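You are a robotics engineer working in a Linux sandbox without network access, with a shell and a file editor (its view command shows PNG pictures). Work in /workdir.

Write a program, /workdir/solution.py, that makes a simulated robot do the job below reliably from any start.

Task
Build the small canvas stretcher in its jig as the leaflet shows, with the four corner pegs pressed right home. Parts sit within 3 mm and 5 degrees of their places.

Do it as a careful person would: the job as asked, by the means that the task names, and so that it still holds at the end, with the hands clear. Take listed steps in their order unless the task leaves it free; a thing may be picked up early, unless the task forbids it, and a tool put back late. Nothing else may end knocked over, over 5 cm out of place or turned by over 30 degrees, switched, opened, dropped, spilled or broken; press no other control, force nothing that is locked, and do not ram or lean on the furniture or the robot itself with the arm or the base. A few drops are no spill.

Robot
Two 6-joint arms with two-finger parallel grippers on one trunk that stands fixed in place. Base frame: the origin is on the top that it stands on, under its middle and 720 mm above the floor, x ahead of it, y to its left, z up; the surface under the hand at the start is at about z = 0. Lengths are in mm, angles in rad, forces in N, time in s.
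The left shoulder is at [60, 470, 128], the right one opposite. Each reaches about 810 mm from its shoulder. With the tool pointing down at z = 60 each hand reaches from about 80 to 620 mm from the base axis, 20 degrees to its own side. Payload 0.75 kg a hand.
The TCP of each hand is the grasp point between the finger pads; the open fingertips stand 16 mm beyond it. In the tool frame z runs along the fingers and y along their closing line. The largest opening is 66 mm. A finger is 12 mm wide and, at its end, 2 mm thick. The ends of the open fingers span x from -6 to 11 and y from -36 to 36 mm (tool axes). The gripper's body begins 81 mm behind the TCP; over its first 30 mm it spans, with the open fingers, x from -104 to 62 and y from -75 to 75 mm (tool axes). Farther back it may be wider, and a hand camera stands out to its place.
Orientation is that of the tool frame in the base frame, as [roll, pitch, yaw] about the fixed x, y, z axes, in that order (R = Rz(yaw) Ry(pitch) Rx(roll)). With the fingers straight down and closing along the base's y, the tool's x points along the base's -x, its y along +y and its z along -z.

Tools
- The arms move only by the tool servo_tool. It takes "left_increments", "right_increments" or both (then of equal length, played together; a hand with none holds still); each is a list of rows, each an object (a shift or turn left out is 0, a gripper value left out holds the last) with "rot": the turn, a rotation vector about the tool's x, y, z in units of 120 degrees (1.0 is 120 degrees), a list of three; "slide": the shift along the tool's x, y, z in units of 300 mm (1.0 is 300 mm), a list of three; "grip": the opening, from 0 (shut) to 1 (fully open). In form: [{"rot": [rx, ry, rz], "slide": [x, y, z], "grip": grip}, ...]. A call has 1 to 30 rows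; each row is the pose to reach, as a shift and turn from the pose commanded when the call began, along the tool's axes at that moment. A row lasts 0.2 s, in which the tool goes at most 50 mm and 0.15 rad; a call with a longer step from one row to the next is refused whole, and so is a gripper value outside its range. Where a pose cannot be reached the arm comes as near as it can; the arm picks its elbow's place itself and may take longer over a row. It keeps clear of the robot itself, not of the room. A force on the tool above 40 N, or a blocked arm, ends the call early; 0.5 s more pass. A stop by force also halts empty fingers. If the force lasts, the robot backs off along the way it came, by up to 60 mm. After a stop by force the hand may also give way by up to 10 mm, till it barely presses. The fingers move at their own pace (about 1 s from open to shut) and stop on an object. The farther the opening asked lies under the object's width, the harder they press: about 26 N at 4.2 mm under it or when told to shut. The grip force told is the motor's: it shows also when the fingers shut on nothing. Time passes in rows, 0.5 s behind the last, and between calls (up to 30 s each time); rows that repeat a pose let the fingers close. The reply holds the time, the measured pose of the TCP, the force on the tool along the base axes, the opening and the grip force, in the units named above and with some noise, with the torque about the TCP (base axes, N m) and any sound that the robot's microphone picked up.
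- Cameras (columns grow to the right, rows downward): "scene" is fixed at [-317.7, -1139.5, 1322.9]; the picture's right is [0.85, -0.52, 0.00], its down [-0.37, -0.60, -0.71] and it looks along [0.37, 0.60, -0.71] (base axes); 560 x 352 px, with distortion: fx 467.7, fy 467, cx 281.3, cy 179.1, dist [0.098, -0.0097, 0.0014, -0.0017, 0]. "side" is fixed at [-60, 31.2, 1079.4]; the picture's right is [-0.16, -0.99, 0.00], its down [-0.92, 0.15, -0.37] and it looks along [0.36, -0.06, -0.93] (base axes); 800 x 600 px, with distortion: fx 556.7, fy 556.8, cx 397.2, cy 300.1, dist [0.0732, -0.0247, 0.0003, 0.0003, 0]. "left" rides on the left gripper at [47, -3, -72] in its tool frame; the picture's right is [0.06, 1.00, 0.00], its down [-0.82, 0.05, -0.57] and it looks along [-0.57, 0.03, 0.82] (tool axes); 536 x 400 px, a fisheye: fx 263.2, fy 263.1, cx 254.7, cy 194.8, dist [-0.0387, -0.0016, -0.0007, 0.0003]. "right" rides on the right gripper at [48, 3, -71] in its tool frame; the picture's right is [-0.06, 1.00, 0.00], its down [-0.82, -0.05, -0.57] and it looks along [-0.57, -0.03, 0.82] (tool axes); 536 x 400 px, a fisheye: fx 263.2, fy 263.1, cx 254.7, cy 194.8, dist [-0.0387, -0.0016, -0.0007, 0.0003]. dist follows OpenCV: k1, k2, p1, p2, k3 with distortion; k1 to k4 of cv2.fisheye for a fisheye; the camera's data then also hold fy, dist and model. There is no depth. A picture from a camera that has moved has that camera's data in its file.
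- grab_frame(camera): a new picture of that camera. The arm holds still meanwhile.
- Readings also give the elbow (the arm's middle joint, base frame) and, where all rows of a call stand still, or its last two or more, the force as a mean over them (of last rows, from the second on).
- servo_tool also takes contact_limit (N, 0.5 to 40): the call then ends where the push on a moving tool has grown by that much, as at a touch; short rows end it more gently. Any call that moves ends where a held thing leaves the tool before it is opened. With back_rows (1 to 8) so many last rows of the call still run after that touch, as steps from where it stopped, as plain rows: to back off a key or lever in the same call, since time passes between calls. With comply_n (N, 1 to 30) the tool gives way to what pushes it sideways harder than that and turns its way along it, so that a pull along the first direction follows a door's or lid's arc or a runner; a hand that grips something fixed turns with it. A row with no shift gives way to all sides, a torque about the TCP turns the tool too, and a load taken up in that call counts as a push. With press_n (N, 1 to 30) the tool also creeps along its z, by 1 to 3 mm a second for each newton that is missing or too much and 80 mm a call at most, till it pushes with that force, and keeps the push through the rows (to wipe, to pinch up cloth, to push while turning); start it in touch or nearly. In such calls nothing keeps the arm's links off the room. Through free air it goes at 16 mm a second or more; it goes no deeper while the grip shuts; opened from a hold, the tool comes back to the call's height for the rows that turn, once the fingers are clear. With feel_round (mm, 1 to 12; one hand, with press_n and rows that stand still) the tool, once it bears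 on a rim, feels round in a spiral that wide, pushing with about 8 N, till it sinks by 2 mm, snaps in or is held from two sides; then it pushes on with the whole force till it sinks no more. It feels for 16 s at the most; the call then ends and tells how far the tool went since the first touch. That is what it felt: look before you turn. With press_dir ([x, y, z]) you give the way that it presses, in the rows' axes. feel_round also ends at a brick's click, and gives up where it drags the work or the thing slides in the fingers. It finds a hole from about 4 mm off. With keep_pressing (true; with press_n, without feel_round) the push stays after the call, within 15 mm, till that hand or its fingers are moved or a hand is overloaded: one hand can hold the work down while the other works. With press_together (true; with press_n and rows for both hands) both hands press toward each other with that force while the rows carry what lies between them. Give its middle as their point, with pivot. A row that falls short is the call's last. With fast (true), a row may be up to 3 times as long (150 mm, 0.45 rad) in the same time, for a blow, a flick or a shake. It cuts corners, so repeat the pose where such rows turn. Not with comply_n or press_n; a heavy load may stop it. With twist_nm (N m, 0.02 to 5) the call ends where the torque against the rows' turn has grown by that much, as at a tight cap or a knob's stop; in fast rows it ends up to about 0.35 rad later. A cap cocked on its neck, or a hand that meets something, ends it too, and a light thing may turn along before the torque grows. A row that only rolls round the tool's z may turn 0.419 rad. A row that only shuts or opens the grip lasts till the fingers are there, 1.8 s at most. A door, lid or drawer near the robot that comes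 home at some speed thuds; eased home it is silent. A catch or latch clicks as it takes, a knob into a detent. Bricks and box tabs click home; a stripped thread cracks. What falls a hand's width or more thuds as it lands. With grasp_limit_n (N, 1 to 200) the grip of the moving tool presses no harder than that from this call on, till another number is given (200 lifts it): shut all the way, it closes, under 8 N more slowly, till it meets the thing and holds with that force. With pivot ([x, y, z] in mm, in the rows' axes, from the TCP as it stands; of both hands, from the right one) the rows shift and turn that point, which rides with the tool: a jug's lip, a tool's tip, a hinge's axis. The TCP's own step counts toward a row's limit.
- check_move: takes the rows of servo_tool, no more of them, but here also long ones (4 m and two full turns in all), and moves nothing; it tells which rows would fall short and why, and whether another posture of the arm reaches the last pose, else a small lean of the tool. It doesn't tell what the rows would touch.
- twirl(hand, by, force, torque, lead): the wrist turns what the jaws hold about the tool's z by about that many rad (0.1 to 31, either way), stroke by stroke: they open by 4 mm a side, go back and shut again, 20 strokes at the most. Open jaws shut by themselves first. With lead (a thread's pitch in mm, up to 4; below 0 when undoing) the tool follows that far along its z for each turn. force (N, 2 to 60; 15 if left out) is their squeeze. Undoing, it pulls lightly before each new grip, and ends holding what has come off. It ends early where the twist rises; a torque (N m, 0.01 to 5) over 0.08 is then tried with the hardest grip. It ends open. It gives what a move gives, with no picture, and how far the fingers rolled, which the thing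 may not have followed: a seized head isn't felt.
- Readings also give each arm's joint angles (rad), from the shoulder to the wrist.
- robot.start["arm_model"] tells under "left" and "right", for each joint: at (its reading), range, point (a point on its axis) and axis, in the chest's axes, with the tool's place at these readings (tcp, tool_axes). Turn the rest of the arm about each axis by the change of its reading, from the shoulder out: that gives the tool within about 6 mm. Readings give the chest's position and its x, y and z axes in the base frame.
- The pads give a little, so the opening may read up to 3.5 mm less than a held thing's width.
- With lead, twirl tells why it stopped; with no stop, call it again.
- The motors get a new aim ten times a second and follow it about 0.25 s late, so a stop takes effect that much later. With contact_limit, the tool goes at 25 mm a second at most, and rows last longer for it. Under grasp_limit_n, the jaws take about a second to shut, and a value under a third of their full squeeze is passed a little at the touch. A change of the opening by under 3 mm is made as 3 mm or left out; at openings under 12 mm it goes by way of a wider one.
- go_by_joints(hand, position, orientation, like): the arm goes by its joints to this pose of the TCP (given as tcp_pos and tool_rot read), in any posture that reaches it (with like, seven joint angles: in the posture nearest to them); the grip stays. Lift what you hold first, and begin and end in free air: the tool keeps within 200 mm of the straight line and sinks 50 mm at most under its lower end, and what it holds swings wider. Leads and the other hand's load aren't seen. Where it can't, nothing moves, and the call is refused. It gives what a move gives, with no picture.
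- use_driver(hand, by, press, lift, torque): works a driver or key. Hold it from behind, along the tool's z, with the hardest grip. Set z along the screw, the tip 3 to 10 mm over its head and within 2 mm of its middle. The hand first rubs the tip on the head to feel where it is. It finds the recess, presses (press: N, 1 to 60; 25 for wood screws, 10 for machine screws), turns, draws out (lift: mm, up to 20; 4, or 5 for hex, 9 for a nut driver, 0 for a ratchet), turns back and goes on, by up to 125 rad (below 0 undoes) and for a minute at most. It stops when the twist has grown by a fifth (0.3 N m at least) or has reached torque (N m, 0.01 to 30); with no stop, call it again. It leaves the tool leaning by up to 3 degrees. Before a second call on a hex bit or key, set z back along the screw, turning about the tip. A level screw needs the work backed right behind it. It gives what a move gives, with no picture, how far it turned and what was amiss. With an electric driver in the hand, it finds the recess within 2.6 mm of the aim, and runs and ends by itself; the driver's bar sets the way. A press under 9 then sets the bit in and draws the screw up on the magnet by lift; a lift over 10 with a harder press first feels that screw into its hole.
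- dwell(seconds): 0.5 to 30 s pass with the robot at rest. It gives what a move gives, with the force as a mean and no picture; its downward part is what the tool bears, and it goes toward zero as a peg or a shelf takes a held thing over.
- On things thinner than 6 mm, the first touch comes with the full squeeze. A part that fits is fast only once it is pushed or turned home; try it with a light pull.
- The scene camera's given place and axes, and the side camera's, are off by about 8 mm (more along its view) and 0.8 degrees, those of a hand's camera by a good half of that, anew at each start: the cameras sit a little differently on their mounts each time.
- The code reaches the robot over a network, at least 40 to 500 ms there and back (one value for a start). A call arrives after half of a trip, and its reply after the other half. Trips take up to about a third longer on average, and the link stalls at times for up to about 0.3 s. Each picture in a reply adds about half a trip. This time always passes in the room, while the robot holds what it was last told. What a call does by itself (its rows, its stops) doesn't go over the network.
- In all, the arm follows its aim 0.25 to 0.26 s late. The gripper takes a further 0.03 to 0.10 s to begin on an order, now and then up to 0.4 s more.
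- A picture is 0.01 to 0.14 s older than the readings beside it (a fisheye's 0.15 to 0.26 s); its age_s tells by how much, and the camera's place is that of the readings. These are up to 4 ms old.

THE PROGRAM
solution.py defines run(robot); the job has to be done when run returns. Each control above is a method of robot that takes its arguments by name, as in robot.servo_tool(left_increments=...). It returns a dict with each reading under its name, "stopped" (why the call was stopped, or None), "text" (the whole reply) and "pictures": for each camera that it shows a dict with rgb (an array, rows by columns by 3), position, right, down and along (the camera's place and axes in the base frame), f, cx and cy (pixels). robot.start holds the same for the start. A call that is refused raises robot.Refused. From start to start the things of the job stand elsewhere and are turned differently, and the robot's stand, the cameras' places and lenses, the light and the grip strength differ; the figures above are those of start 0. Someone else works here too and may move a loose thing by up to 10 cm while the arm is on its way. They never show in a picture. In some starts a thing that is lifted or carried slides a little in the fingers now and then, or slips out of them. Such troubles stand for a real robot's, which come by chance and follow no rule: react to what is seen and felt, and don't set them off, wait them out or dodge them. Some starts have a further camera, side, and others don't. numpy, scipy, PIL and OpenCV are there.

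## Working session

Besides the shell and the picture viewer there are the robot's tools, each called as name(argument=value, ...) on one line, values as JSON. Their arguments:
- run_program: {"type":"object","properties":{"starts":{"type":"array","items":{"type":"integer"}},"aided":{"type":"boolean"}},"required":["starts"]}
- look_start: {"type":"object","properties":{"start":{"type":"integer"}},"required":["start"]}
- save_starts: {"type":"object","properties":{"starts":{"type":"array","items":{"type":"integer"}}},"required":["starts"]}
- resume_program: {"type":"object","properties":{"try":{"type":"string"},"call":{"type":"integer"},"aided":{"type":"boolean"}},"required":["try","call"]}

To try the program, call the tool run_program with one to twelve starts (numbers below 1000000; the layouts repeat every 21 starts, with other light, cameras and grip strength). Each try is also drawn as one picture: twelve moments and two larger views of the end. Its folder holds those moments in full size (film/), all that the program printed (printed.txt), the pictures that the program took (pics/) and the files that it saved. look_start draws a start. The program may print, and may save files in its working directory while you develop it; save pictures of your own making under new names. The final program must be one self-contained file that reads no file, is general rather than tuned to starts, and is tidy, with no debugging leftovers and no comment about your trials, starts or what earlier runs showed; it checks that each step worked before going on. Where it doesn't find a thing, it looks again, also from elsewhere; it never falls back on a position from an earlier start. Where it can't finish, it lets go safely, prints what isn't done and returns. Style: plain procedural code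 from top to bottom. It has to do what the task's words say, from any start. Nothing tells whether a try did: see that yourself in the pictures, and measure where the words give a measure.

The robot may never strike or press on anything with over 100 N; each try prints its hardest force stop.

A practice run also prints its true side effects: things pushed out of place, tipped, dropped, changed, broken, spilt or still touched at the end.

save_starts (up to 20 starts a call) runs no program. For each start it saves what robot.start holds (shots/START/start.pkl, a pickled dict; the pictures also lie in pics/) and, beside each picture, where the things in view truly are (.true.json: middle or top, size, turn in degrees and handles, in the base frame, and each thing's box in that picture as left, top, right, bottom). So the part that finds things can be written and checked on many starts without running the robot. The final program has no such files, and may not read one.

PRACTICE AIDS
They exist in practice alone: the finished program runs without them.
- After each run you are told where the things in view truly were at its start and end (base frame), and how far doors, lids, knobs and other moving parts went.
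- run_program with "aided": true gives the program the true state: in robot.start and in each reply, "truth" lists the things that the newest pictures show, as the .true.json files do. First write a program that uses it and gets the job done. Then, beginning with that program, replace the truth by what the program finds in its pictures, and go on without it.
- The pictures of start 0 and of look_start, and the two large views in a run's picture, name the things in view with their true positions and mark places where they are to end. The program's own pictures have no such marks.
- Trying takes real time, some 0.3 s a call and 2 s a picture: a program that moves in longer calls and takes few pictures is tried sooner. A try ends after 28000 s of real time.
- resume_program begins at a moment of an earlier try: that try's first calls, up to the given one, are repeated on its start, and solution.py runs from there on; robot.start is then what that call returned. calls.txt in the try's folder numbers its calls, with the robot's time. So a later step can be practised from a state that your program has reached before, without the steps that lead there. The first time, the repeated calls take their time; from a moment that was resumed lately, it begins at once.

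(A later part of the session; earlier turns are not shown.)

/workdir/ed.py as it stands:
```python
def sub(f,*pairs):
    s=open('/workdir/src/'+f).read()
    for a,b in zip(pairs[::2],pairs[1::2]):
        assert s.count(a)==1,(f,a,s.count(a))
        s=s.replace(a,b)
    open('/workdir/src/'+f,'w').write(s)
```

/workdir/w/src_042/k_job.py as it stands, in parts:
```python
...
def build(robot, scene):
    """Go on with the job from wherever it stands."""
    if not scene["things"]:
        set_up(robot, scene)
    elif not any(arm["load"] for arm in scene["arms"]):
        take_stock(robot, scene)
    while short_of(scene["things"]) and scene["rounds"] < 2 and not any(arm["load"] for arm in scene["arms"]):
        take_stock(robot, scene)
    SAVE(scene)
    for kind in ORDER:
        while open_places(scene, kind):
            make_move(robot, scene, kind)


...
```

```bash
cd /workdir && cat src/h_look.py
```

```text
# ---------------------------------------------------------------- moving about and looking

SURE = 0.6


def over_table(arm, swing, radius, z, spin=0.0, lean=0.0):
    """A tool pose at this radius from the arm's shoulder, swung (degrees) from straight ahead toward the other arm."""
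    inward = -DEG if arm["hand"] == "left" else DEG
    place = SHOULDER[arm["hand"]] * (1, 1, 0) + about_z(swing * inward) @ (radius, 0, z)
    return pose(place, downward((swing + spin) * inward, lean * DEG))


def load_of(arm):
    return (arm["load"]["kind"], arm["grip"]) if arm["load"] else None


def is_holding(arm):
    return arm["width"] - 4 < arm["opening"] < arm["width"] + 2.5


def check_hold(arm):
    if not is_holding(arm):
        raise Setback("the part is not in the fingers")


def make_room(robot, scene, arm):
    for other in scene["arms"]:
        if other is not arm and not other["parked"]:
            park(robot, scene, other)


def travel(robot, scene, arm, T, opening=None):
    """Take the hand through free air to this pose, after parking the other one."""
    make_room(robot, scene, arm)
    arm["parked"] = False
    cross_over(robot, scene, arm, T, opening)


def cross_over(robot, scene, arm, T, opening):
    cloud, widest = obstacles(scene, arm["load"]), max(arm["opening"], opening or 0)
    for path in itertools.islice(plan_way(arm, joints_now(arm), joints_for(arm["hand"], T), widest, cloud, load_of(arm)), 8):
        if robot_allows(robot, arm, path):
            follow(robot, arm, path, 0.7 if arm["load"] else 0.85, opening)
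            return
    raise Setback(f"no clear way for the {arm['hand']} arm")


def park(robot, scene, arm):
    cross_over(robot, scene, arm, over_table(arm, 0, 270, 240), None)
    arm["parked"] = True


def take_view(robot, arm):
    view = make_view(robot.grab_frame(camera=arm["hand"])["pictures"][arm["hand"]])
    view.update(read=arm["read"], opening=arm["opening"])
    return place_view(arm, view)


def place_view(arm, view):
    """Give a view its camera's pose, as far as the arm is known by now."""
    mark_room(view, arm["mount"], view["opening"])
    view.update(camera=tool_pose(arm["hand"], view["read"] + arm["offset"]) @ arm["mount"],
                spread=camera_spread(arm, view["read"], arm["doubt"]))
    return view


def get_bearings(robot, scene, arm):
    """Find where the arm's camera sits, where the jig is, and how far off the arm's joints read."""
    for swing, radius, spin in ((58, 400, 0), (45, 400, 10), (70, 380, -10), (58, 330, 0), (50, 410, 60), (66, 400, -60)):
        travel(robot, scene, arm, over_table(arm, swing, radius, 250, spin, -10), 28)
        narrow = take_view(robot, arm)
        set_fingers(robot, arm, FULL_OPENING)
        view = take_view(robot, arm)
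        arm["mount"] = fit_mount(arm["drawn_mount"], [narrow, view])
        found = search_jig(place_view(arm, view), view["camera"])
        if found:
            break
    else:
        raise Setback("the jig was not found")
    note_sight(arm, view, found[1], found[0], found[2])
    jig = dict(kind="jig", pose=calibrate([arm], found[0]), seated=True)
    side = 1 if arm["hand"] == "left" else -1
    for x, y, z, heading, lean in ((50, 110, 125, -147, 0), (-115, 20, 125, 23, 0), (-15, 20, 115, -60, 22)):
        T = pose(carry(jig["pose"], (x, y * side, z)), downward(heading * side * DEG, lean * DEG))
        while strain(arm, T) > 1.5:
            T[:2, 3] += 15 * unit(SHOULDER[arm["hand"]][:2] - T[:2, 3])
        travel(robot, scene, arm, T)
        settle(robot, arm, T)
        view = take_view(robot, arm)
        camera, _, shares, weight = fit_view(view, view["camera"], view["spread"], [jig], {0: None}, (12, 12, 8, 5, 3, 2))
        LOG("bearing", arm["hand"], shares, view=view)
        if shares[0][1] > 0.7:
            note_sight(arm, view, camera, jig["pose"], weight)
            jig["pose"] = calibrate([arm], jig["pose"])
    return jig


def fresh_chance(scene):
    """Random numbers that differ with each loss and with each round of looking."""
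    return np.random.default_rng(len(scene["lost"]) + 100 * scene["rounds"])


def survey_views(robot, scene, arm, jig):
    """Pictures of an arm's side of the table; each later round takes them from somewhere else."""
    chance, views, cloud = fresh_chance(scene), [], obstacles(scene)
    far = jig[0, 3] + 80
    stands = [(58, 390, 250, 0, -12), (95, 220, 250, 0, -15), (42, 290, 240, 0, -15), (5, 250, 250, 0, -15), (22, far, 230, 0, -10)]
    for stand in stands:
        for _ in range(30):
            T = over_table(arm, *(stand + bool(scene["rounds"]) * chance.uniform((-14, -50, -70, -60, -5), (14, 70, 0, 60, 15))))
            if strain(arm, T) < 2 and clearance(T, FULL_OPENING, cloud) > 30:
                travel(robot, scene, arm, T, FULL_OPENING)
                views.append(take_view(robot, arm))
                break
    return views


def set_up(robot, scene):
    """Learn both arms, the jig and the room, and find the parts."""
    arms, views = scene["arms"], []
    for arm in arms[::-1]:
        jig = get_bearings(robot, scene, arm)
        scene["room"] = room_points(jig["pose"], jig["pose"] @ pose((LEAFLET_GAP, 40, 0)))
        views += [(arm, view) for view in survey_views(robot, scene, arm, jig["pose"])]
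    jig["pose"] = calibrate(arms, jig["pose"])
    views = [place_view(arm, view) for arm, view in views]
    leaflet = find_leaflet(views, jig["pose"])
    for view in views:
        blank_leaflet(view, leaflet)
    things = [jig] + find_timber(views, [jig], [14])
    things += standing_pegs(views, things, [])
    scene.update(things=things + lying_pegs(views, things, [0], []), leaflet=leaflet, room=room_points(jig["pose"], leaflet))
    LOG("found", [(t["kind"], t["pose"][:3, 3].round()) for t in scene["things"]], leaflet, [a["offset"] / DEG for a in arms])


def close_views(robot, scene, spot):
    """Two pictures of a spot from near it, by the arm that gets there best."""
    chance, cloud, views = fresh_chance(scene), obstacles(scene), []
    stands = [pose((*spot[:2], 10), downward(*chance.uniform((-np.pi, -0.3), (np.pi, 0.75)))) @ pose((0, 0, -150)) for _ in range(150)]
    stands = np.array([T for T in stands if clearance(T, FULL_OPENING, cloud) > 25]).reshape(-1, 4, 4)
    arm = min(scene["arms"], key=lambda arm: np.minimum(reach_cost(arm, stands), 3).sum())
    for T in stands[reach_cost(arm, stands) < 2.5][:2]:
        travel(robot, scene, arm, T, FULL_OPENING)
        views.append(take_view(robot, arm))
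    return views


def anchor(view, fixed):
    """Put right the camera's pose in a view that shows the jig."""
    camera, _, shares, weight = fit_view(view, view["camera"], view["spread"], fixed, dict.fromkeys(range(len(fixed))), (10, 6, 3, 2))
    if shares[0][0] > 60 and shares[0][1] > 0.6:
        view.update(camera=camera, spread=np.linalg.inv(np.linalg.inv(view["spread"]) + weight) + np.diag(CAMERA_PLAY ** 2))


def likely_spots(scene, lost):
    """Guesses (score, thing) at where a part may be that was let go: right under where it was, or in a seat near that."""
    kind, (x, y, _), heights = lost["kind"], lost["pose"][:3, 3], height_map(scene["things"])
    guesses = [(0.8, dict(kind=kind, pose=raised(place, 4 * (kind == "peg")), perched=True))
               for place in open_places(scene, kind) if np.hypot(*(place[:2, 3] - (x, y))) < 40]
    if kind == "peg":
        return guesses + [(0.75, dict(kind=kind, pose=flat(x, y, max(height_at(heights, np.array([x, y])), 0) + 18)))]
    return guesses + [(0.75, come_to_rest(kind, x, y, yaw_of(lost["pose"]), heights))]


def worth_a_look(scene, found):
    """Leave out what was twice looked for in vain, lying just so, until a round of looking has found nothing else."""
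    def tries(thing):
        lost = [other for other in scene["lost"] if other.get("toppled", 0) == thing.get("toppled", 0)]
        return count_at(lost, thing["kind"], thing["pose"][:2, 3], 25)

    return [thing for thing in found if scene["rounds"] or tries(thing) < 2]


def take_stock(robot, scene):
    """Look over the table anew: forget what is no longer in its place, and find what is missing."""
    things, jig = scene["things"], scene["things"][0]
    sought = {thing["kind"]: thing for thing in scene["lost"] if thing["kind"] in short_of(things) and thing["kind"] != "block"}
    views = [view for thing in sought.values() for view in close_views(robot, scene, thing["pose"][:3, 3])]
    views += [view for arm in scene["arms"] for view in survey_views(robot, scene, arm, jig["pose"])]
    for view in views:
        anchor(view, [thing for thing in things if thing.get("seated")])
        blank_leaflet(view, scene["leaflet"])
    for thing in things:
        if not thing.get("seated") and thing["kind"] != "peg" and best_views(thing, views) and judge(thing, things, views) < 0.55:
            for moved in things:
                if moved is thing or (moved["kind"] == "peg" and distance_to(thing, moved["pose"][:3, 3]) < 8):
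                    forget(scene, moved)
    before = len(scene["things"])  # DEV
    guesses = [guess for thing in sought.values() for guess in likely_spots(scene, thing)]
    scene["things"] += worth_a_look(scene, accept(guesses, views, scene["things"]))
    scene["things"] += worth_a_look(scene, find_timber(views, scene["things"], [14, 28, 42]))
    scene["things"] += worth_a_look(scene, find_toppled(views, scene["things"], scene["lost"]))
    scene["things"] += standing_pegs(views, scene["things"], scene["lost"])
    scene["things"] += lying_pegs(views, scene["things"], [0, 12, 30], scene["lost"])
    LOG("stock", [(t["kind"], t["pose"][:3, 3].round()) for t in sought.values()], "->", [(t["kind"], t["pose"][:3, 3].round()) for t in scene["things"][before:]])
    scene["rounds"] = scene["rounds"] + 1 if short_of(scene["things"]) else 0


def grip_spread(arm, grip):
    """The covariance of a load's pose: it may have shifted along the fingers' faces and swung between them."""
    own = (1.5, 0.5, 0.7, 0.01, 0.015, 0.01) if arm["load"]["kind"] == "peg" else (3, 0.7, 2, 0.025, 0.06, 0.025)
    axes = block_diag(grip[:3, :3], grip[:3, :3])
    return axes.T @ np.diag(own) ** 2 @ axes


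def sureness(thing, shares, trusted=False):
    """One figure for how well a thing fits a picture, lengthwise and crosswise; the glossy pegs are let off lightly.

    A trusted thing of which little can be seen has the benefit of the doubt; any other must show itself.
    """
    count, share, crosswise = shares
    sure = share + 0.15 if thing["kind"] == "peg" else min(share, crosswise + 0.15)
    return (count * sure + 4 * 0.8) / (count + 4) if trusted else sure * (count >= 5)


def observe(scene, arm, view, thing, spread, reaches, trusted=False):
    """Fit a thing, loose or in the hand, with the jig and what is seated in it as landmarks, and say how surely.

    If the picture bears them out, puts right the thing's pose and the hand's.
    """
    if thing is arm["load"]:
        thing["pose"] = view["camera"] @ inverse(arm["mount"]) @ arm["grip"]
    things, spreads = [thing] + neighbours(scene["things"], thing), {0: spread}
    for number, other in enumerate(things):
        if number and other.get("seated"):
            spreads[number] = None if other["kind"] == "jig" else resting_spread(other, 0.4, 0.003)
        elif number and distance_to(other, thing["pose"][:3, 3]) < 70:
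            spreads[number] = resting_spread(other, 3, 0.03)
    camera, poses, shares, _ = fit_view(view, view["camera"], view["spread"], things, spreads, reaches, 0 if thing is arm["load"] else None)
    LOG("observe", thing["kind"], " ".join("%s:%d/%.2f/%.2f" % (things[n]["kind"][:2], *s) for n, s in shares.items() if s[0] > 20 or n == 0), "cam", step_of(inverse(view["camera"]) @ camera) * D6, "thing", step_of(inverse(thing["pose"]) @ poses[0]) * D6, view=view)
    sure = sureness(thing, shares[0], trusted or thing is arm["load"])
    if is_lying(thing) and thing is not arm["load"]:
        sure, in_sight, poses[0] = match_peg(view, camera, thing, things[1:], reaches[0] * 0.7)
        LOG("match", sure, in_sight, step_of(inverse(thing["pose"]) @ poses[0]) * D6)
        if in_sight < 0.25:
            return SURE * trusted
    if sure >= SURE:
        tool = camera @ inverse(arm["mount"])
        arm["local"] = joints_for(arm["hand"], tool) - view["read"] - arm["offset"]
        for number in spreads:
            if things[number].get("seated"):
                things[number]["seen"] = poses[number]
            elif not number or sureness(things[number], shares[number]) >= SURE:
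                things[number]["pose"] = poses[number]
        if thing is arm["load"]:
            arm["grip"] = inverse(tool) @ thing["pose"]
    return sure


def search_grip(scene, arm, view):
    """The load's pose in the tool that fits the picture best, of many ways it may have slid and swung; the old one in doubt."""
    thing, tool, fits = arm["load"], tool_now(arm), []
    axis = np.eye(3)[2 if thing["kind"] == "peg" else 0]
    for swing, slide in itertools.product((0, 8, -8, 16, -16, 26, -26, 38, -38, 52, -52, 68, -68, 85, -85), (0, 7, -7, 16, -16)):
        grip = pose(PAD, about_y(swing * DEG)) @ pose(-PAD) @ arm["taken"] @ pose(slide * axis)
        things = [dict(thing, pose=tool @ grip)] + neighbours(scene["things"], thing)
        _, poses, shares, _ = fit_view(view, tool @ arm["mount"], view["spread"], things, {0: grip_spread(arm, grip)}, (8, 5, 3, 2), 0)
        score = 0.5 + (sureness(thing, shares[0], True) - 0.5) * shares[0][0] / (shares[0][0] + 12)
        fits.append((score - 0.1 * bool(fits) - np.sqrt(abs(swing)) / 60 - abs(slide) / 120, inverse(tool) @ poses[0]))
    LOG("LOAD SEARCH", fits[0][0], max(fit[0] for fit in fits), step_of(inverse(arm["taken"]) @ max(fits, key=lambda fit: fit[0])[1]) * D6)
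    return max(fits, key=lambda fit: fit[0])[1]


def look_at_load(robot, scene, arm):
    """See how the load sits in the fingers, even if it has slid or swung in them, and where the hand is."""
    check_hold(arm)
    view, thing = take_view(robot, arm), arm["load"]
    arm["grip"] = arm["taken"]
    if observe(scene, arm, view, thing, grip_spread(arm, arm["grip"]), (8, 5, 3, 2)) < 0.72:
        arm["grip"] = arm["taken"] = search_grip(scene, arm, view)
        if observe(scene, arm, view, thing, grip_spread(arm, arm["grip"]), (8, 5, 3, 2)) < SURE:
            raise Setback(f"the {NAME[thing['kind']]} is not seen in the fingers")
    if np.linalg.norm((arm["grip"] - arm["taken"])[:3, 3]) > 4:
        arm["taken"] = arm["grip"]


def look_at_resting(robot, scene, arm, thing, doubt, trusted=False):
    """See that a thing rests within about so many millimetres of where it is thought to be, and put its pose right."""
    spread = resting_spread(thing, doubt, (0.03 if is_lying(thing) else 0.01) * doubt)
    if observe(scene, arm, take_view(robot, arm), thing, spread, (14, 10, 6, 3, 2), trusted) < SURE:
        forget(scene, thing)
        raise Setback(f"a {NAME[thing['kind']]} is not where it was")
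```

```bash
cd /workdir && cat src/c_edges.py && cat src/f_find.py
```

```text
# ---------------------------------------------------------------- pictures

def to_pixels(lens, points):
    fx, fy, cx, cy, k = lens
    r = np.maximum(np.hypot(points[..., 0], points[..., 1]), 1e-9)
    angle = np.arctan2(r, points[..., 2])
    scale = angle * np.polyval([k[3], k[2], k[1], k[0], 1], angle ** 2) / r
    return np.stack([fx * points[..., 0] * scale + cx, fy * points[..., 1] * scale + cy], -1)


def to_rays(lens, pixels):
    fx, fy, cx, cy, k = lens
    x, y = (pixels[..., 0] - cx) / fx, (pixels[..., 1] - cy) / fy
    angle = r = np.maximum(np.hypot(x, y), 1e-9)
    for _ in range(5):
        angle = r / np.polyval([k[3], k[2], k[1], k[0], 1], angle ** 2)
    return np.stack([x / r * np.sin(angle), y / r * np.sin(angle), np.cos(angle)], -1)


def sample(image, pixels):
    """The image at these pixels (rows by columns by 2)."""
    return cv2.remap(image, pixels.astype(np.float32), None, cv2.INTER_LINEAR, borderMode=cv2.BORDER_REPLICATE)


def make_view(picture):
    """A hand camera's picture as shade, hue and ruddiness, and as brightness and red less blue in linear light.

    Ruddiness tells walnut from the table and the pale wood, in warm sunlight as in cold shadow. Glare is where all is white.
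    """
    rgb = np.asarray(picture["rgb"], np.float32)
    lens = (picture["f"], picture["fy"], picture["cx"], picture["cy"], list(picture["dist"]))
    light = cv2.GaussianBlur((rgb / 255) ** 2.2, (0, 0), 0.7)
    red, bright, blue = light[..., 0], light @ np.float32([0.3, 0.55, 0.15]), light[..., 2]
    shade, hue = np.log(bright + 0.01), np.log((red + 0.01) / (blue + 0.01))
    ruddy = np.log(light + 0.005) @ np.float32([1, -1.5, 0.5])
    return dict(rgb=rgb, lens=lens, shade=shade, hue=hue, ruddy=ruddy, colour=np.dstack([shade, hue, ruddy]),
                tint=np.dstack([shade, hue, bright, red - blue]), glare=np.float32(cv2.erode(rgb.min(2), np.ones((5, 5))) > 195))


def finger_outline(opening, side):
    """A finger's outline as its hand's camera sees it (tool axes): from the knuckle over the tip to the root."""
    return (np.array([(14.55, 17.6, -20), (7.43, 1.9, 16), (7.43, 0, 16), (-2.43, 0, 16), (-11.15, 2.4, -8),
                      (-21.1, 5.15, -35), (-32, 8.2, -65)]) + (0, opening / 2, 0)) * (1, side, 1)


def fill_outline(image, lens, corners):
    """Blank the image within an outline that is given in the camera's axes."""
    line = np.concatenate([np.linspace(a, b, 24) for a, b in zip(corners, corners[1:])])
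    cv2.fillPoly(image, [np.int32(np.round(to_pixels(lens, line)))], 0)


def mark_room(view, mount, opening):
    """For each pixel, how far it is from the gripper and from the rim of the lens."""
    rows, columns = view["rgb"].shape[:2]
    free = np.zeros((rows, columns), np.uint8)
    cv2.circle(free, np.int32(view["lens"][2:4]), int(0.98 * view["lens"][0]), 1, -1)
    free[[0, -1]] = free[:, [0, -1]] = 0
    outlines = [np.array([(-17, -150, -60), (-17, 0, -60), (-17, 150, -60), (-17, 150, -120), (-17, -150, -120)])]
    for side in (-1, 1):
        line = finger_outline(opening, side)
        outlines.append(np.r_[line[:1] + [(0, 150 * side, 0), (0, 12 * side, 0)], line, line[-1:] + (0, 150 * side, 0)])
    for line in outlines:
        fill_outline(free, view["lens"], carry(inverse(mount), line))
    view["room"] = cv2.distanceTransform(free, cv2.DIST_L2, 3)


def cast(view, rays, bodies):
    """What a view's rays meet first among bodies (shape, pose in the camera): depth, body, face, paint, sideways."""
    depth = np.full(len(rays), 1e5)
    body, face = np.full(len(rays), -1), np.zeros(len(rays))
    paint, sideways = np.full(len(rays), TABLE), np.zeros(len(rays), int)
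    for number, (shape, T) in enumerate(bodies):
        eye, ways = -T[:3, :3].T @ T[:3, 3], rays @ T[:3, :3]
        for normals, offsets, faces, colour, middle, radius in shape["solids"]:
            gap = np.linalg.norm(middle - eye)
            near = np.flatnonzero(ways @ (middle - eye) > (np.sqrt(gap ** 2 - radius ** 2) if gap > radius else -gap))
            if not len(near):
                continue
            slope = ways[near] @ normals.T + 1e-12
            reach = (offsets - normals @ eye) / slope
            entries = np.where(slope < 0, reach, -1e9)
            side, entry = entries.argmax(1), entries.max(1)
            met = (entry > 0) & (entry < np.where(slope > 0, reach, 1e9).min(1)) & (entry < depth[near] - 1e-6)
            near, side = near[met], side[met]
            depth[near], body[near], face[near], paint[near] = entry[met], number, faces[side], colour
            sideways[near] = np.abs(normals[side] @ (view["camera"] @ T)[2, :3]) < 0.8
        mine = np.flatnonzero(body == number)
        spots = eye + ways[mine] * depth[mine, None]
        for x, y, r, z in shape["bores"]:
            inside = mine[(np.hypot(spots[:, 0] - x, spots[:, 1] - y) < r) & (np.abs(spots[:, 2] - z) < 0.01)]
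            face[inside], paint[inside] = 0.5, BORE
    return depth, body, face, paint, sideways


def edge_points(shape, T):
    """The shape's edges, with the flanks of its rods as the camera sees them."""
    points, tangents = [shape["points"]], [shape["tangents"]]
    eye = inverse(T)[:3, 3]
    for x, y, r, z0, z1, _ in shape["rods"]:
        gap = np.hypot(eye[0] - x, eye[1] - y)
        heights = np.arange(z0 + 0.75, z1, 1.5)
        for sign in (-1, 1) if gap > 1.5 * r else ():
            angle = np.arctan2(eye[1] - y, eye[0] - x) + sign * np.arccos(r / gap)
            points.append(np.outer(heights, UP) + (x + r * np.cos(angle), y + r * np.sin(angle), 0))
            tangents.append(np.tile(UP, (len(heights), 1)))
    return np.concatenate(points), np.concatenate(tangents)


def clear_edges(view, bodies, wanted, clear=3.0):
    """Points on the wanted bodies' edges that lie in plain sight, with the step in tint to expect across each."""
    lens, found = view["lens"], []
    for number in wanted:
        shape, T = bodies[number]
        points, tangents = edge_points(shape, T)
        seen = carry(T, points)
        pixels = to_pixels(lens, seen)
        along = to_pixels(lens, seen + tangents @ T[:3, :3].T) - pixels
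        keep = (sample(view["room"], pixels[None])[0] > 4.5) & (seen[:, 2] > 5) & (np.linalg.norm(along, axis=1) > 0.15)
        found.append(np.c_[np.full(len(points), number), points, pixels, unit(along) @ [[0, 1], [-1, 0]],
                           np.linalg.norm(seen, axis=1), np.abs(tangents[:, np.ptp(points, axis=0).argmax()])][keep])
    found = np.concatenate(found)
    pixels, across = found[:, 4:6], found[:, 6:8]
    probes = pixels + across * np.array([-clear, -0.4, 0.4, clear])[:, None, None]
    depth, body, face, paint, sideways = (a.reshape(4, -1) for a in cast(view, to_rays(lens, probes).reshape(-1, 3), bodies))
    same = (body[1:] == body[:-1]) & (face[1:] == face[:-1])
    own = (body[1:3] == found[:, 0]) & (np.abs(depth[1:3] - found[:, 8]) < 3 + 0.015 * found[:, 8])
    contrast = TINT[paint[2], sideways[2]] - TINT[paint[1], sideways[1]]
    dark = np.isin(paint, (PEG, BORE))
    plain = same | (dark[1:] & dark[:-1])
    keep = np.flatnonzero(plain[0] & ~same[1] & plain[2] & own.any(0) & (np.abs(contrast).max(1) > 0.3))
    cells = np.c_[found[keep, 0], np.floor(pixels[keep] / 2.5)]
    keep = keep[np.unique(cells, axis=0, return_index=True)[1]]
    return dict(body=found[keep, 0].astype(int), point=found[keep, 1:4], pixel=pixels[keep], across=across[keep],
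                contrast=contrast[keep], crease=(paint[1] == paint[2])[keep], crosswise=found[keep, 9] < 0.8,
                pale=(TINT[paint[1:3], sideways[1:3], 0] >= 0).all(0)[keep])


def edge_peaks(view, pixels, across, contrast, reach):
    """The three best steps across each edge point: how far off (pixels), and how strong in the way expected."""
    offsets = np.arange(-2 * np.ceil(reach) - 4, 2 * np.ceil(reach) + 5) / 2
    line = pixels[:, None] + across[:, None] * offsets[:, None]
    aside = (across @ [[0, -1], [1, 0]])[:, None]
    profile = sum(sample(view["tint"], line + k * aside) for k in (-1, 0, 1)) / 3
    steep = np.linalg.norm(profile[:, 3:-1, 2:] - profile[:, 1:-3, 2:], axis=2)
    before, peak, after = steep[:, :-2], steep[:, 1:-1], steep[:, 2:]
    where = offsets[3:-3] + 0.25 * (before - after) / np.minimum(before - 2 * peak + after, -1e-6)
    rise = ((profile[:, 6:, :2] - profile[:, :-6, :2]) * (1, 1.5) * unit(contrast)[:, None]).sum(2)
    strength = np.where((peak > before) & (peak >= after) & (np.abs(where) <= reach), np.maximum(rise, 0), 0)
    best = np.argsort(-strength, axis=1)[:, :3]
    return np.take_along_axis(where, best, 1), np.take_along_axis(strength, best, 1)


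def edge_slopes(lens, T, points, across):
    """Pixels of a body's points, and how they move across their edges with a small step of that body."""
    seen = carry(T, points)
    pixels = to_pixels(lens, seen)
    push = np.stack([((to_pixels(lens, seen + 0.01 * axis) - pixels) * across).sum(1) / 0.01
                     for axis in T[:3, :3].T], 1)
    return pixels, np.c_[push, np.cross(points, push)]


# ---------------------------------------------------------------- finding the parts

COUNT = dict(long=2, short=2, cross=1, brace=4, block=1, peg=4)
HALF = dict(jig=(137.5, 167.5), long=(150, 15), short=(120, 15), cross=(120, 15), brace=(75.6, 12), block=(75, 18))
THICKNESS = dict(long=18, short=18, cross=18, brace=12)
WALL, LEAFLET_GAP, LEAFLET_SLOPE = 370.0, 161.0, 0.725  # the wall and the leaflet's foot are this far behind the jig's middle
PEG_RUDDY = 0.22  # a peg is at least this much ruddier than what it lies on
MAP_CORNER, MAP_SIZE, MAP_CELL = np.array([-100.0, -720.0]), (420, 680), 2.0


def is_lying(thing):
    return thing["kind"] == "peg" and abs(thing["pose"][2, 2]) < 0.7


def lying_peg(x, y, heading, floor=0.0):
    return pose((x, y, floor + 5), about_z(heading) @ about_y(np.pi / 2))


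def resting_spread(thing, shift, spin):
    """The covariance of a resting thing's pose: it may be shifted and turned, and tilted if it is perched on others."""
    axes = block_diag(thing["pose"][:3, :3], thing["pose"][:3, :3])
    upright = (2, 0.04, 0.04) if thing.get("perched") else (0.2, 0.002, 0.002)
    return axes.T @ np.diag([shift, shift, *upright, spin]) ** 2 @ axes


def on_table(jig, points):
    """Whether places lie on the open table: short of its edges, the wall and the leaflet."""
    x, y, _ = np.moveaxis(carry(inverse(jig), points), -1, 0)
    return (x > -400) & (x < WALL + 12) & (y > -535) & (y < 560) & ((x < 195) | (np.abs(y) > 180))


def height_map(things, without=()):
    """The height of these things' tops over the map, but for those of some paints."""
    heights = np.full(MAP_SIZE, -1, np.float32)
    tops = [carry(thing["pose"], np.c_[corners, np.full(len(corners), z1)]) for thing in things if not is_lying(thing)
            for corners, _, z1, paint in KIT[thing["kind"]]["prisms"] if paint not in without]
    for top in sorted(tops, key=lambda top: top[0, 2]):
        cv2.fillPoly(heights, [np.int32(np.round((top[:, :2] - MAP_CORNER) / MAP_CELL)[:, ::-1])], top[:, 2].mean())
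    return heights


def height_at(heights, points):
    cells = np.clip(np.int32(np.round((points[..., :2] - MAP_CORNER) / MAP_CELL)), 0, np.subtract(MAP_SIZE, 1))
    return heights[cells[..., 0], cells[..., 1]]


def table_map(views, jig, z, known, see_through=(PLATE,)):
    """Shade, hue and ruddiness from above at height z, over those of the bare table; not a number where unseen or hidden."""
    grid = np.stack(np.meshgrid(*[np.arange(n) * MAP_CELL for n in MAP_SIZE], [z], indexing="ij"), -1)[:, :, 0]
    grid[..., :2] += MAP_CORNER
    table = on_table(jig, grid)
    bare = table & (np.abs(carry(inverse(jig), grid)[..., :2]) > HALF["jig"]).any(2)
    total, weights = np.zeros((*MAP_SIZE, 3)), np.zeros(MAP_SIZE)
    heights = cv2.dilate(height_map(known, see_through), np.ones((3, 3)))
    for view in views:
        tint, clear = seen_from_above(view, view["camera"], "colour", grid)
        away = grid - view["camera"][:3, 3]
        steep = -away[..., 2] / np.linalg.norm(away, axis=2)
        clear &= table & (steep > 0.45)
        for level in range(0, 48, 6):
            passing = grid[..., :2] + away[..., :2] * ((level - z) / away[..., 2:])
            clear &= height_at(heights, passing) < level - 0.5
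        if (clear & bare).sum() < 500:
            continue
        plain = np.float32(clear & bare)
        level = np.percentile(tint[plain > 0], 35, axis=0)
        for allowed in ((1.5, 0.2, 0.2), (0.45, 0.2, 0.2)):
            chosen = np.float32(plain * (np.abs(tint - level) < allowed).all(2))
            sums = np.dstack([tint * chosen[..., None], chosen])
            sums = cv2.resize(cv2.GaussianBlur(cv2.resize(sums, None, fx=0.25, fy=0.25, interpolation=cv2.INTER_AREA), (0, 0), 5), MAP_SIZE[::-1])
            level = (sums[..., :3] + 1e-3 * level) / (sums[..., 3:] + 1e-3)
        headroom = np.clip(-level[..., :1], 0.2, 1)
        weight = clear * steep ** 8 * (300 / np.linalg.norm(away, axis=2) * headroom[..., 0]) ** 2
        total, weights = total + (tint - level) / headroom ** (1, 1, 0) * weight[..., None], weights + weight
    return total / np.where(weights > 0, weights, np.nan)[..., None]


def pattern_for(kind, toppled):
    """Groups of places on a part that must look like it, and groups round it and in its holes that must not."""
    def line(a, b, count):
        return np.linspace(a, b, count)

    if kind == "peg":
        return ([line((a * 2, b * 2), (a * 13, b * 2), 3) for a in (-1, 1) for b in (-1, 1)],
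                [line((-12, b * 10), (12, b * 10), 4) for b in (-1, 1)] + [line((a * 24, -2), (a * 24, 2), 2) for a in (-1, 1)])
    (length, width), mitre = HALF[kind], kind == "brace"
    if toppled:
        return ([line((a * 8, 0), (a * (length - 6 - 20 * mitre), 0), 9) for a in (-1, 1)],
                [line((-0.6 * length, b * 18), (0.6 * length, b * 18), 8) for b in (-1, 1)]
                + [line((a * (length + 7), -5), (a * (length + 7), 5), 3) for a in (-1, 1)])
    inside = [line((a * 8, b * (width - 5)), (a * (length - 5 - mitre * (15 + 7 * b)), b * (width - 5)), 6)
              for a in (-1, 1) for b in (-1, 1)]
    outside = [line((-0.6 * length, b * (width + 5)), (0.6 * length, b * (width + 5)), 8) for b in (-1, 1)]
    outside += [line((a * (length + 7 - 3 * mitre), -7), (a * (length + 7 - 17 * mitre), 7), 3) for a in (-1, 1)]
    if kind == "cross":
        return inside + [np.array([(-105.0, 0), (105, 0)])], outside
    return inside, outside + [np.array([bore[:2] for bore in KIT[kind]["bores"]], float)]


def match_pattern(looks, kind, count, toppled=False):
    """The best places (score, x, y, yaw) for a kind of part in a map of how much each cell looks like it."""
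    inside, outside = pattern_for(kind, toppled)
    padded = np.nan_to_num(np.pad(looks.astype(np.float32), 90, constant_values=np.nan), nan=0.25 if kind == "peg" else 0.45)
    cells = np.argwhere(padded > 0.55)
    index, values = cells @ (padded.shape[1], 1), padded.ravel()
    best, angles = np.full(len(cells), -1.0), np.zeros(len(cells))
    for yaw in np.arange(0, 360 if kind == "brace" else 180, 10 if kind == "peg" else 3) * DEG:
        alive, levels = np.arange(len(cells)), []
        for number, group in enumerate(inside + outside):
            steps = np.round(group @ about_z(yaw)[:2, :2].T / MAP_CELL).astype(int) @ (padded.shape[1], 1)
            level = values[index[alive, None] + steps].mean(1)
            keep = level > 0.4 if number < len(inside) else np.ones(len(alive), bool)
            alive, levels = alive[keep], [earlier[keep] for earlier in levels] + [level[keep]]
        high, low = np.array(levels[:len(inside)]), np.array(levels[len(inside):])
        score = (high.min(0) + high.mean(0) - low.max(0) - low.mean(0)) / 2
        better = score > best[alive]
        best[alive[better]], angles[alive[better]] = score[better], yaw
    places, found = (cells - 90) * MAP_CELL + MAP_CORNER, []
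    while len(found) < count and len(best) and best.max() > 0.25:
        k = best.argmax()
        found.append((best[k], *places[k], angles[k]))
        best[(np.abs((places - places[k]) @ about_z(angles[k])[:2, :2]) < HALF.get(kind, (22, 10))).all(1)] = -1
    return found


def hull_points(thing):
    """Points all over a thing, no more than some millimetres apart."""
    return carry(thing["pose"], KIT[thing["kind"]]["points"][::3])


def distance_to(thing, points):
    """How far points are outside a thing (a little less than that near its corners); below 0 inside it."""
    points = carry(inverse(thing["pose"]), points)
    return np.min([(points @ normals.T - offsets).max(-1) for normals, offsets, *_ in KIT[thing["kind"]]["solids"]], 0)


def best_views(thing, views):
    """The views that show enough of a thing, the best first."""
    points, ranking = hull_points(thing), []
    for number, view in enumerate(views):
        seen = carry(inverse(view["camera"]), points)
        clear = (sample(view["room"], to_pixels(view["lens"], seen)[None]) > 5).mean()
        if clear > 0.35:
            ranking.append((-clear ** 2 / np.linalg.norm(seen, axis=1).mean() ** 2, number))
    return [views[number] for _, number in sorted(ranking)]


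def neighbours(things, thing):
    return [other for other in things if other is not thing and np.linalg.norm(other["pose"][:3, 3] - thing["pose"][:3, 3]) < 400]


def peg_probes(T, eye):
    """Places just inside and just outside a peg's outline as an eye sees it: six stretches of six places each."""
    axis, ray = T[:3, 2], unit(T[:3, 3] - eye)
    across, gap = unit(np.cross(axis, ray)), np.clip(np.linalg.norm(T[:3, 3] - eye) / 100, 1.8, 3)
    along, gaps = np.cross(ray, across), np.array([-gap, gap])[:, None, None]
    flanks = [np.outer(np.linspace(2, 15, 6), a * axis) + b * across * (5 + gaps) for a in (-1, 1) for b in (-1, 1)]
    ends = [np.outer(np.linspace(-2.5, 2.5, 6), across) + a * (18 * axis + along * (3.5 * abs(axis @ ray) + 1.3 * gaps)) for a in (-1, 1)]
    return T[:3, 3] + np.stack(flanks + ends, 1)


def match_peg(view, camera, peg, others, reach):
    """Fit a resting peg to a view by its colour, within reach of its pose: (how surely, share in sight, pose)."""
    def readings(probes):
        pixels = to_pixels(view["lens"], carry(inverse(camera), probes)).reshape(-1, 72, 2)
        ruddy, room = (sample(view[channel], pixels).reshape(-1, 2, 6, 6) for channel in ("ruddy", "room"))
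        return ruddy[:, 0], ruddy[:, 1], (room > 1.5).all(1)

    T, eye = peg["pose"], camera[:3, 3]
    for shift, spin in ((reach, 20 * DEG), (reach / 4, 4 * DEG)):
        shifts = place_grid((0, 0), shift, shift / 5, 0).reshape(-1, 3)
        turned = [pose(T[:3, 3], about_z(yaw) @ T[:3, :3]) for yaw in np.linspace(-spin, spin, 9)]
        inside, outside, seen = readings(np.array([peg_probes(T, eye) for T in turned])[:, None] + shifts[:, None, None, None])
        best = (np.where(seen, inside - outside, 0.1).mean((1, 2)).reshape(9, -1) - 0.01 * np.linalg.norm(shifts, axis=1) / reach).argmax()
        T = pose(shifts[best % len(shifts)]) @ turned[best // len(shifts)]
    (inside,), (outside,), (seen,) = readings(peg_probes(T, eye))
    steps = (inside + np.maximum(inside, inside[[1, 0, 3, 2, 4, 5]])) / 2 - outside  # gloss may wash out one flank
    points = carry(inverse(camera), peg_probes(T, eye)[0]).reshape(-1, 3)
    depth, _, _, paint, _ = cast(view, unit(points), [(KIT[other["kind"]], inverse(camera) @ other["pose"]) for other in others])
    seen &= ((depth > np.linalg.norm(points, axis=1) - 3) & ~np.isin(paint, (WALNUT, PEG))).reshape(6, 6)
    levels = [np.clip(step[clear].mean() / PEG_RUDDY, 0, 1) for step, clear in zip(steps, seen) if clear.sum() > 2] or [0]
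    return (2 * np.mean(levels) + min(levels)) / 3, seen.mean(), T


def judge(thing, things, views):
    """Fit a supposed thing in the views that show it best; gives the share of its edges that are really there."""
    results = [(0, thing["pose"])]
    for view in best_views(thing, views)[:3]:
        if is_lying(thing):
            share, in_sight, T = match_peg(view, view["camera"], thing, neighbours(things, thing), 7)
            results.append((share * (in_sight > 0.5), T))
        else:
            _, poses, shares, _ = fit_view(view, view["camera"], view["spread"], [thing] + neighbours(things, thing),
                                           {0: resting_spread(thing, 3, 0.08)}, (8, 6, 4, 3, 2) if thing.get("perched") else (4, 3, 2))
            results.append((shares[0][1] * (shares[0][0] >= 12), poses[0]))
        if results[-1][0] > 0.8:
            break
    share, thing["pose"] = max(results, key=lambda result: result[0])
    return share


def pegs_in_block(block, views):
    """The pegs that stand in the block: each hides some of the bright wood behind its hole."""
    holes = [bore[0] for bore in KIT["block"]["bores"]]
    shafts = np.array([[(x, 0, z) for z in np.arange(23, 42, 1.5)] for x in holes])
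    wood = np.array([[(x, y, 18) for x in np.arange(-70, 71, 5) for y in (-12, 12)]])
    dark, weights = np.zeros(4), np.full(4, 1e-9)
    for view in best_views(block, views)[:3]:
        camera, poses, shares, _ = fit_view(view, view["camera"], view["spread"], [block], {0: resting_spread(block, 3, 0.03)}, (5, 3, 2))
        camera = inverse(poses[0]) @ camera
        eye = camera[:3, 3]
        behind = eye + (shafts - eye) * (eye[2] - 18) / (eye[2] - shafts[..., 2:])
        telling = ((np.abs(behind[..., :2]) < (73, 16)).all(2)
                   & (np.hypot(behind[..., :1] - holes, behind[..., 1:2]).min(2) > 8))
        shade, clear = seen_from_above(view, camera, "shade", shafts)
        bright, bright_clear = seen_from_above(view, camera, "shade", wood)
        if shares[0][1] > 0.6 and bright_clear.any():
            weight = telling * clear / (eye @ eye) ** 2
            dark += (np.clip(np.median(bright[bright_clear]) - shade, 0, 1.2) * weight).sum(1) * 1e10
            weights += weight.sum(1) * 1e10
    LOG("standing", dark / weights, weights)
    return [dict(kind="peg", pose=block["pose"] @ pose((x, 0, 24))) for x, share in zip(holes, dark / weights) if share > 0.55]


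def come_to_rest(kind, x, y, yaw, heights):
    """A bar or brace as it would lie at this spot, on whatever is under it."""
    under = np.concatenate([np.c_[np.linspace(a, b, 40) * 0.97, np.full(40, z0)] for corners, z0, _, _ in KIT[kind]["prisms"]
                            for a, b in ((corners[0], corners[1]), (corners[3], corners[2]), (corners[0], corners[2]))])
    floor = np.maximum(height_at(heights, carry(flat(x, y, 0, yaw), under)), 0) - under[:, 2]
    z, along, across = linprog((1, 0, 0), -np.c_[np.ones(len(under)), under[:, :2]], -floor,
                               bounds=[(0, None), (-0.4, 0.4), (-0.4, 0.4)]).x
    return dict(kind=kind, pose=flat(x, y, z, yaw) @ pose(axes=turn((across, -along, 0))), perched=z > 1)


def short_of(things):
    """The kinds of which the kit has more than these."""
    return [kind for kind in COUNT if sum(thing["kind"] == kind for thing in things) < COUNT[kind]]


def accept(guesses, views, known, least=0.62):
    """Of guesses (score, thing), the best ones whose edges are there, that overlap nothing, and that the kit has."""
    found = []
    for _, thing in sorted(guesses, key=lambda guess: -guess[0]):
        kind, middle = thing["kind"], hull_points(thing) * 0.7 + 0.3 * hull_points(thing).mean(0)
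        others = [other for other in known + found if other["kind"] == kind or not (other.get("seated") and thing.get("perched"))]
        if kind in short_of(known + found) and all(distance_to(other, middle).min() > -1 for other in others):
            share = judge(thing, known + found, views)
            LOG(kind, round(_, 2), thing["pose"][:3, 3].round(), round(share, 2))
            if share > least:
                found.append(thing)
    return found


def find_timber(views, known, levels):
    """The bars, the braces and the block that these views show besides the known things, at or near these heights."""
    heights, found = height_map(known), []
    for z in levels:
        kinds = [kind for kind in short_of(known + found) if kind != "peg"]
        if kinds:
            shade, hue, _ = table_map(views, known[0]["pose"], z, known + found).transpose(2, 0, 1)
            wood = np.clip(shade + 0.5 * hue, -0.1, 1)
            spots = [(kind, *spot) for kind in kinds for spot in match_pattern(wood, kind, COUNT[kind] + 3)]
            found += accept([(score, dict(kind=kind, pose=flat(x, y, 0, yaw))) for kind, score, x, y, yaw in spots if z < 20]
                            + [(score - 0.3, come_to_rest(kind, x, y, yaw, heights)) for kind, score, x, y, yaw in spots if len(levels) > 1],
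                            views, known + found)
    return found


def tipped(kind, side, angle, aside=0):
    """A part's pose when it is raised onto one lower edge by this angle (degrees), with its middle over the x axis."""
    T = pose(axes=turn((side * angle * DEG, 0, 0)))
    return pose((0, aside - T[1, 2] * THICKNESS[kind] / 2, HALF[kind][1] * np.sin(angle * DEG))) @ T


def count_at(things, kind, spot, within=12):
    return sum(thing["kind"] == kind and np.linalg.norm(thing["pose"][:2, 3] - spot) < within for thing in things)


def find_toppled(views, known, lost):
    """The bars and braces that have fallen onto a long edge near where they were lost; toppled tells which edge is up."""
    heights, guesses = height_map(known), []
    for kind in [kind for kind in short_of(known) if kind in THICKNESS]:
        shade, hue, _ = table_map(views, known[0]["pose"], 2 * HALF[kind][1], known).transpose(2, 0, 1)
        for score, x, y, yaw in match_pattern(np.clip(shade + 0.5 * hue, -0.1, 1), kind, COUNT[kind] + 2, True):
            floor = np.maximum(height_at(heights, carry(flat(x, y, 0, yaw), np.outer((-1, 0, 1), (0.8 * HALF[kind][0], 0, 0)))), 0).mean()
            ways = [dict(kind=kind, toppled=side, perched=floor > 1, pose=flat(x, y, floor, yaw) @ tipped(kind, side, 90, aside))
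                    for side in (1, -1) for aside in (0, 6, -6) if score > 0.7 and count_at(lost, kind, (x, y), 200)]
            guesses += [(score, thing) for thing in sorted(ways, key=lambda thing: judge(thing, known, views))[-1:]]
    return accept(guesses, views, known, 0.8)


def standing_pegs(views, known, lost):
    """The pegs that stand in the block besides the known ones, but for those that were twice looked for in vain."""
    found = [peg for block in known if block["kind"] == "block" for peg in pegs_in_block(block, views)
             if not count_at(known, "peg", peg["pose"][:2, 3]) and count_at(lost, "peg", peg["pose"][:2, 3]) < 2]
    return found[:COUNT["peg"] - sum(thing["kind"] == "peg" for thing in known)]


def lying_pegs(views, known, floors, lost):
    """The pegs that lie at these heights besides the known ones; spots that were tried in vain come last."""
    jig, heights, guesses = known[0]["pose"], height_map(known), []
    for floor in floors if "peg" in short_of(known) else ():
        ruddy = table_map(views, jig, floor + 5, known, (PLATE, WOOD, CHERRY) if floor > 20 else (PLATE,))[..., 2]
        ruddy[cv2.dilate(np.uint8(np.abs(heights - floor) < 3), np.ones((13, 13))) == 0] = 0
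        guesses += [(score - 0.15 * count_at(lost, "peg", (x, y)), dict(kind="peg", pose=lying_peg(x, y, yaw, floor)))
                    for score, x, y, yaw in match_pattern(np.clip(ruddy / PEG_RUDDY, 0, 1), "peg", 10)
                    if abs(height_at(heights, np.array([x, y])) - floor) < 3 and y < jig[1, 3] + 505]  # the paint pots are beyond
    return accept(guesses, views, known)


def find_leaflet(views, jig):
    """The pose of the middle of the leaflet's foot, which leans on the wall behind the jig: where its bright strip is."""
    shade = table_map(views, jig, 14, [])[..., 0]
    row, first = np.maximum(np.int32((jig[:2, 3] + (180, -290) - MAP_CORNER) / MAP_CELL), 0)
    paper = np.nan_to_num(np.clip(shade[row:row + 6, first:first + 350] * 3 - 1, -1, 1)).mean(0)
    middle = first + np.convolve(paper, np.ones(211), "valid").argmax() + 105
    return pose((jig[0, 3] + LEAFLET_GAP, middle * MAP_CELL + MAP_CORNER[1], 0), jig[:3, :3])


def blank_leaflet(view, leaflet):
    """Count the leaflet as out of sight in a view: its drawings look like parts."""
    corners = [(20 + LEAFLET_SLOPE * z, y, z) for y, z in ((-220, 0), (220, 0), (220, 280), (-220, 280), (-220, 0))]
    fill_outline(view["room"], view["lens"], carry(inverse(view["camera"]) @ leaflet, corners))
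```

```bash
cd /workdir && PYTHONPATH=. python3 - <<'E'
from ed import sub
sub('k_job.py', 'scene["rounds"] < 2 and', 'scene["rounds"] < 3 and')
E
./mk.sh; rm -rf w/src_043; cp -r src w/src_043; grep -n 'scene\["rounds"\] <' solution.py; cat src/e_fit.py | sed -n 1,110p
```

```text
2034:    while short_of(scene["things"]) and scene["rounds"] < 3 and not any(arm["load"] for arm in scene["arms"]):


# ---------------------------------------------------------------- fitting shapes to a picture

# Standard deviations of what the joints leave unexplained in a camera's pose.
CAMERA_PLAY = np.array([0.4, 0.4, 0.4, 0.002, 0.002, 0.002])


def finger_edges(lens, mount, opening):
    """Points on both fingers' outlines, their pixels, and the way out of the fingers there."""
    points, tangents = [], []
    for side in (-1, 1):
        line = finger_outline(opening, side)
        for first, count in ((0, 14), (2, 6), (3, 10), (4, 10)):
            along = line[first + 1] - line[first]
            points.append(line[first] + np.outer(np.linspace(0.15, 0.85, count), along))
            tangents.append(np.tile(unit(along) * side, (count, 1)))
    points, tangents = np.concatenate(points), np.concatenate(tangents)
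    pixels = to_pixels(lens, carry(inverse(mount), points))
    return points, pixels, unit(to_pixels(lens, carry(inverse(mount), points + tangents)) - pixels) @ [[0, 1], [-1, 0]]


def fit_mount(mount, views):
    """Where the camera sits on its hand, from the outline of the fingers in these views."""
    shifts = np.stack(np.meshgrid(np.arange(-15, 16), np.arange(-12, 13), np.arange(-24, 25, 2)), -1).reshape(-1, 3)
    score = 0
    for view in views:
        points, _, across = finger_edges(view["lens"], mount, view["opening"])
        pixels = to_pixels(view["lens"], carry(inverse(mount), points[::3] - shifts[:, None]))
        rise = sample(view["shade"], pixels + 2.5 * across[::3]) - sample(view["shade"], pixels - 2.5 * across[::3])
        score = score + np.clip(rise, -0.3, 0.8).mean(1)

    def moved(step):
        return pose(step[:3]) @ mount @ pose(axes=turn(step[3:]))

    def misses(step):
        gaps = [((to_pixels(lens, carry(inverse(moved(step)), points)) - pixels) * across).sum(1) / 0.3
                for lens, points, pixels, across in marks]
        return np.concatenate(gaps + [step / (5, 5, 8, 0.006, 0.006, 0.006)])

    step = np.r_[shifts[score.argmax()], 0.0, 0, 0]
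    for reach in (4.0, 2.0):
        marks = []
        for view in views:
            points, pixels, across = finger_edges(view["lens"], moved(step), view["opening"])
            where, strength = edge_peaks(view, pixels, across, np.tile((1.0, 0), (len(points), 1)), reach)
            good = strength[:, 0] > 0.25
            marks.append((view["lens"], points[good], (pixels + across * where[:, :1])[good], across[good]))
        step = least_squares(misses, step, loss="soft_l1", x_scale="jac").x
    return moved(step)


def camera_spread(arm, read, doubt):
    """The covariance of the camera's pose, in its own axes, for joints with this doubt."""
    slopes = joint_slopes(arm["hand"], read + arm["offset"], arm["mount"])
    return slopes @ (doubt + np.diag(JOINT_PLAY ** 2)) @ slopes.T + np.diag(CAMERA_PLAY ** 2)


def fit_view(view, camera, spread, things, spreads, reaches, held=None):
    """Bring the camera and some of the things onto the picture's edges.

    spreads maps a thing's number to the covariance of its pose, or to None for a landmark; other things only hide
    what is behind them. Thing number held rides with the camera. Gives the camera, the things' poses, for each thing
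    its count of edge points not lost in glare, the share of them that fit and that share among its crosswise edges,
    and last the weight of the landmarks on the camera's pose.
    """
    free = [number for number, own in spreads.items() if own is not None]
    priors = [camera] + [inverse(camera) @ things[n]["pose"] if n == held else things[n]["pose"] for n in free]
    stiffness = block_diag(*[np.linalg.inv(own) for own in [spread] + [spreads[n] for n in free]])
    state = list(priors)

    def in_camera(number):
        T = state[1 + free.index(number)] if number in free else things[number]["pose"]
        return T if number == held else inverse(state[0]) @ T

    for reach in reaches:
        edges = clear_edges(view, [(KIT[thing["kind"]], in_camera(n)) for n, thing in enumerate(things)], spreads)
        edges = {key: values[~edges["crease"] | (reach <= 4)] for key, values in edges.items()}
        body, across = edges["body"], edges["across"]
        if not len(body):
            return camera, [thing["pose"] for thing in things], {n: (0, 0.0, 0.0) for n in spreads}, np.zeros((6, 6))
        where, strength = edge_peaks(view, edges["pixel"], across, edges["contrast"], reach)
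        sure = (strength > 0.13) * (np.minimum(strength, 0.6) / (np.minimum(strength[:, :1], 0.6) + 1e-6)) ** 1.5
        for sweep in range(5):
            slopes, shift, depth = np.zeros((len(body), len(stiffness))), np.zeros(len(body)), np.ones(len(body))
            for number in set(body):
                own, T = body == number, in_camera(number)
                seen = carry(T, edges["point"][own])
                pixels, push = edge_slopes(view["lens"], np.eye(4), seen, across[own])
                shift[own], depth[own] = ((pixels - edges["pixel"][own]) * across[own]).sum(1), np.linalg.norm(seen, axis=1)
                if number != held:
                    slopes[own, :6] = -push
                if number in free:
                    first, push = 6 + 6 * free.index(number), push[:, :3] @ T[:3, :3]
                    slopes[own, first:first + 6] = np.c_[push, np.cross(edges["point"][own], push)]
            noise = np.hypot(0.35, 50 / depth)
            gaps = where - shift[:, None]
            trust = sure / (1 + (gaps / np.maximum(noise, reach / 2 / (1 + sweep))[:, None]) ** 2)
            best = trust.argmax(1)[:, None]
            gap = np.take_along_axis(gaps, best, 1)[:, 0]
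            weight = np.take_along_axis(trust, best, 1)[:, 0] / noise ** 2 / 6
            drift = np.concatenate([step_of(inverse(prior) @ T) for prior, T in zip(priors, state)])
            steps = np.linalg.solve(slopes.T @ (slopes * weight[:, None]) + stiffness,
                                    slopes.T @ (weight * gap) - stiffness @ drift)
            state = [T @ nudge(step) for T, step in zip(state, steps.reshape(-1, 6))]
    fitting = ((np.abs(gaps) < 2.2 * noise[:, None]) & (sure > 0.3)).any(1)
    counted = fitting | ~edges["pale"] | (sample(view["glare"], edges["pixel"][None])[0] < 0.5)
    marks = ~np.isin(body, free)
    view["fit"] = dict(edges, fitting=fitting, pixel=edges["pixel"] + across * shift[:, None])  # DEV
    shares = {n: (own.sum(), fitting[own].sum() / max(1, own.sum()), np.r_[fitting[own & edges["crosswise"]], 1, 1].mean())
```

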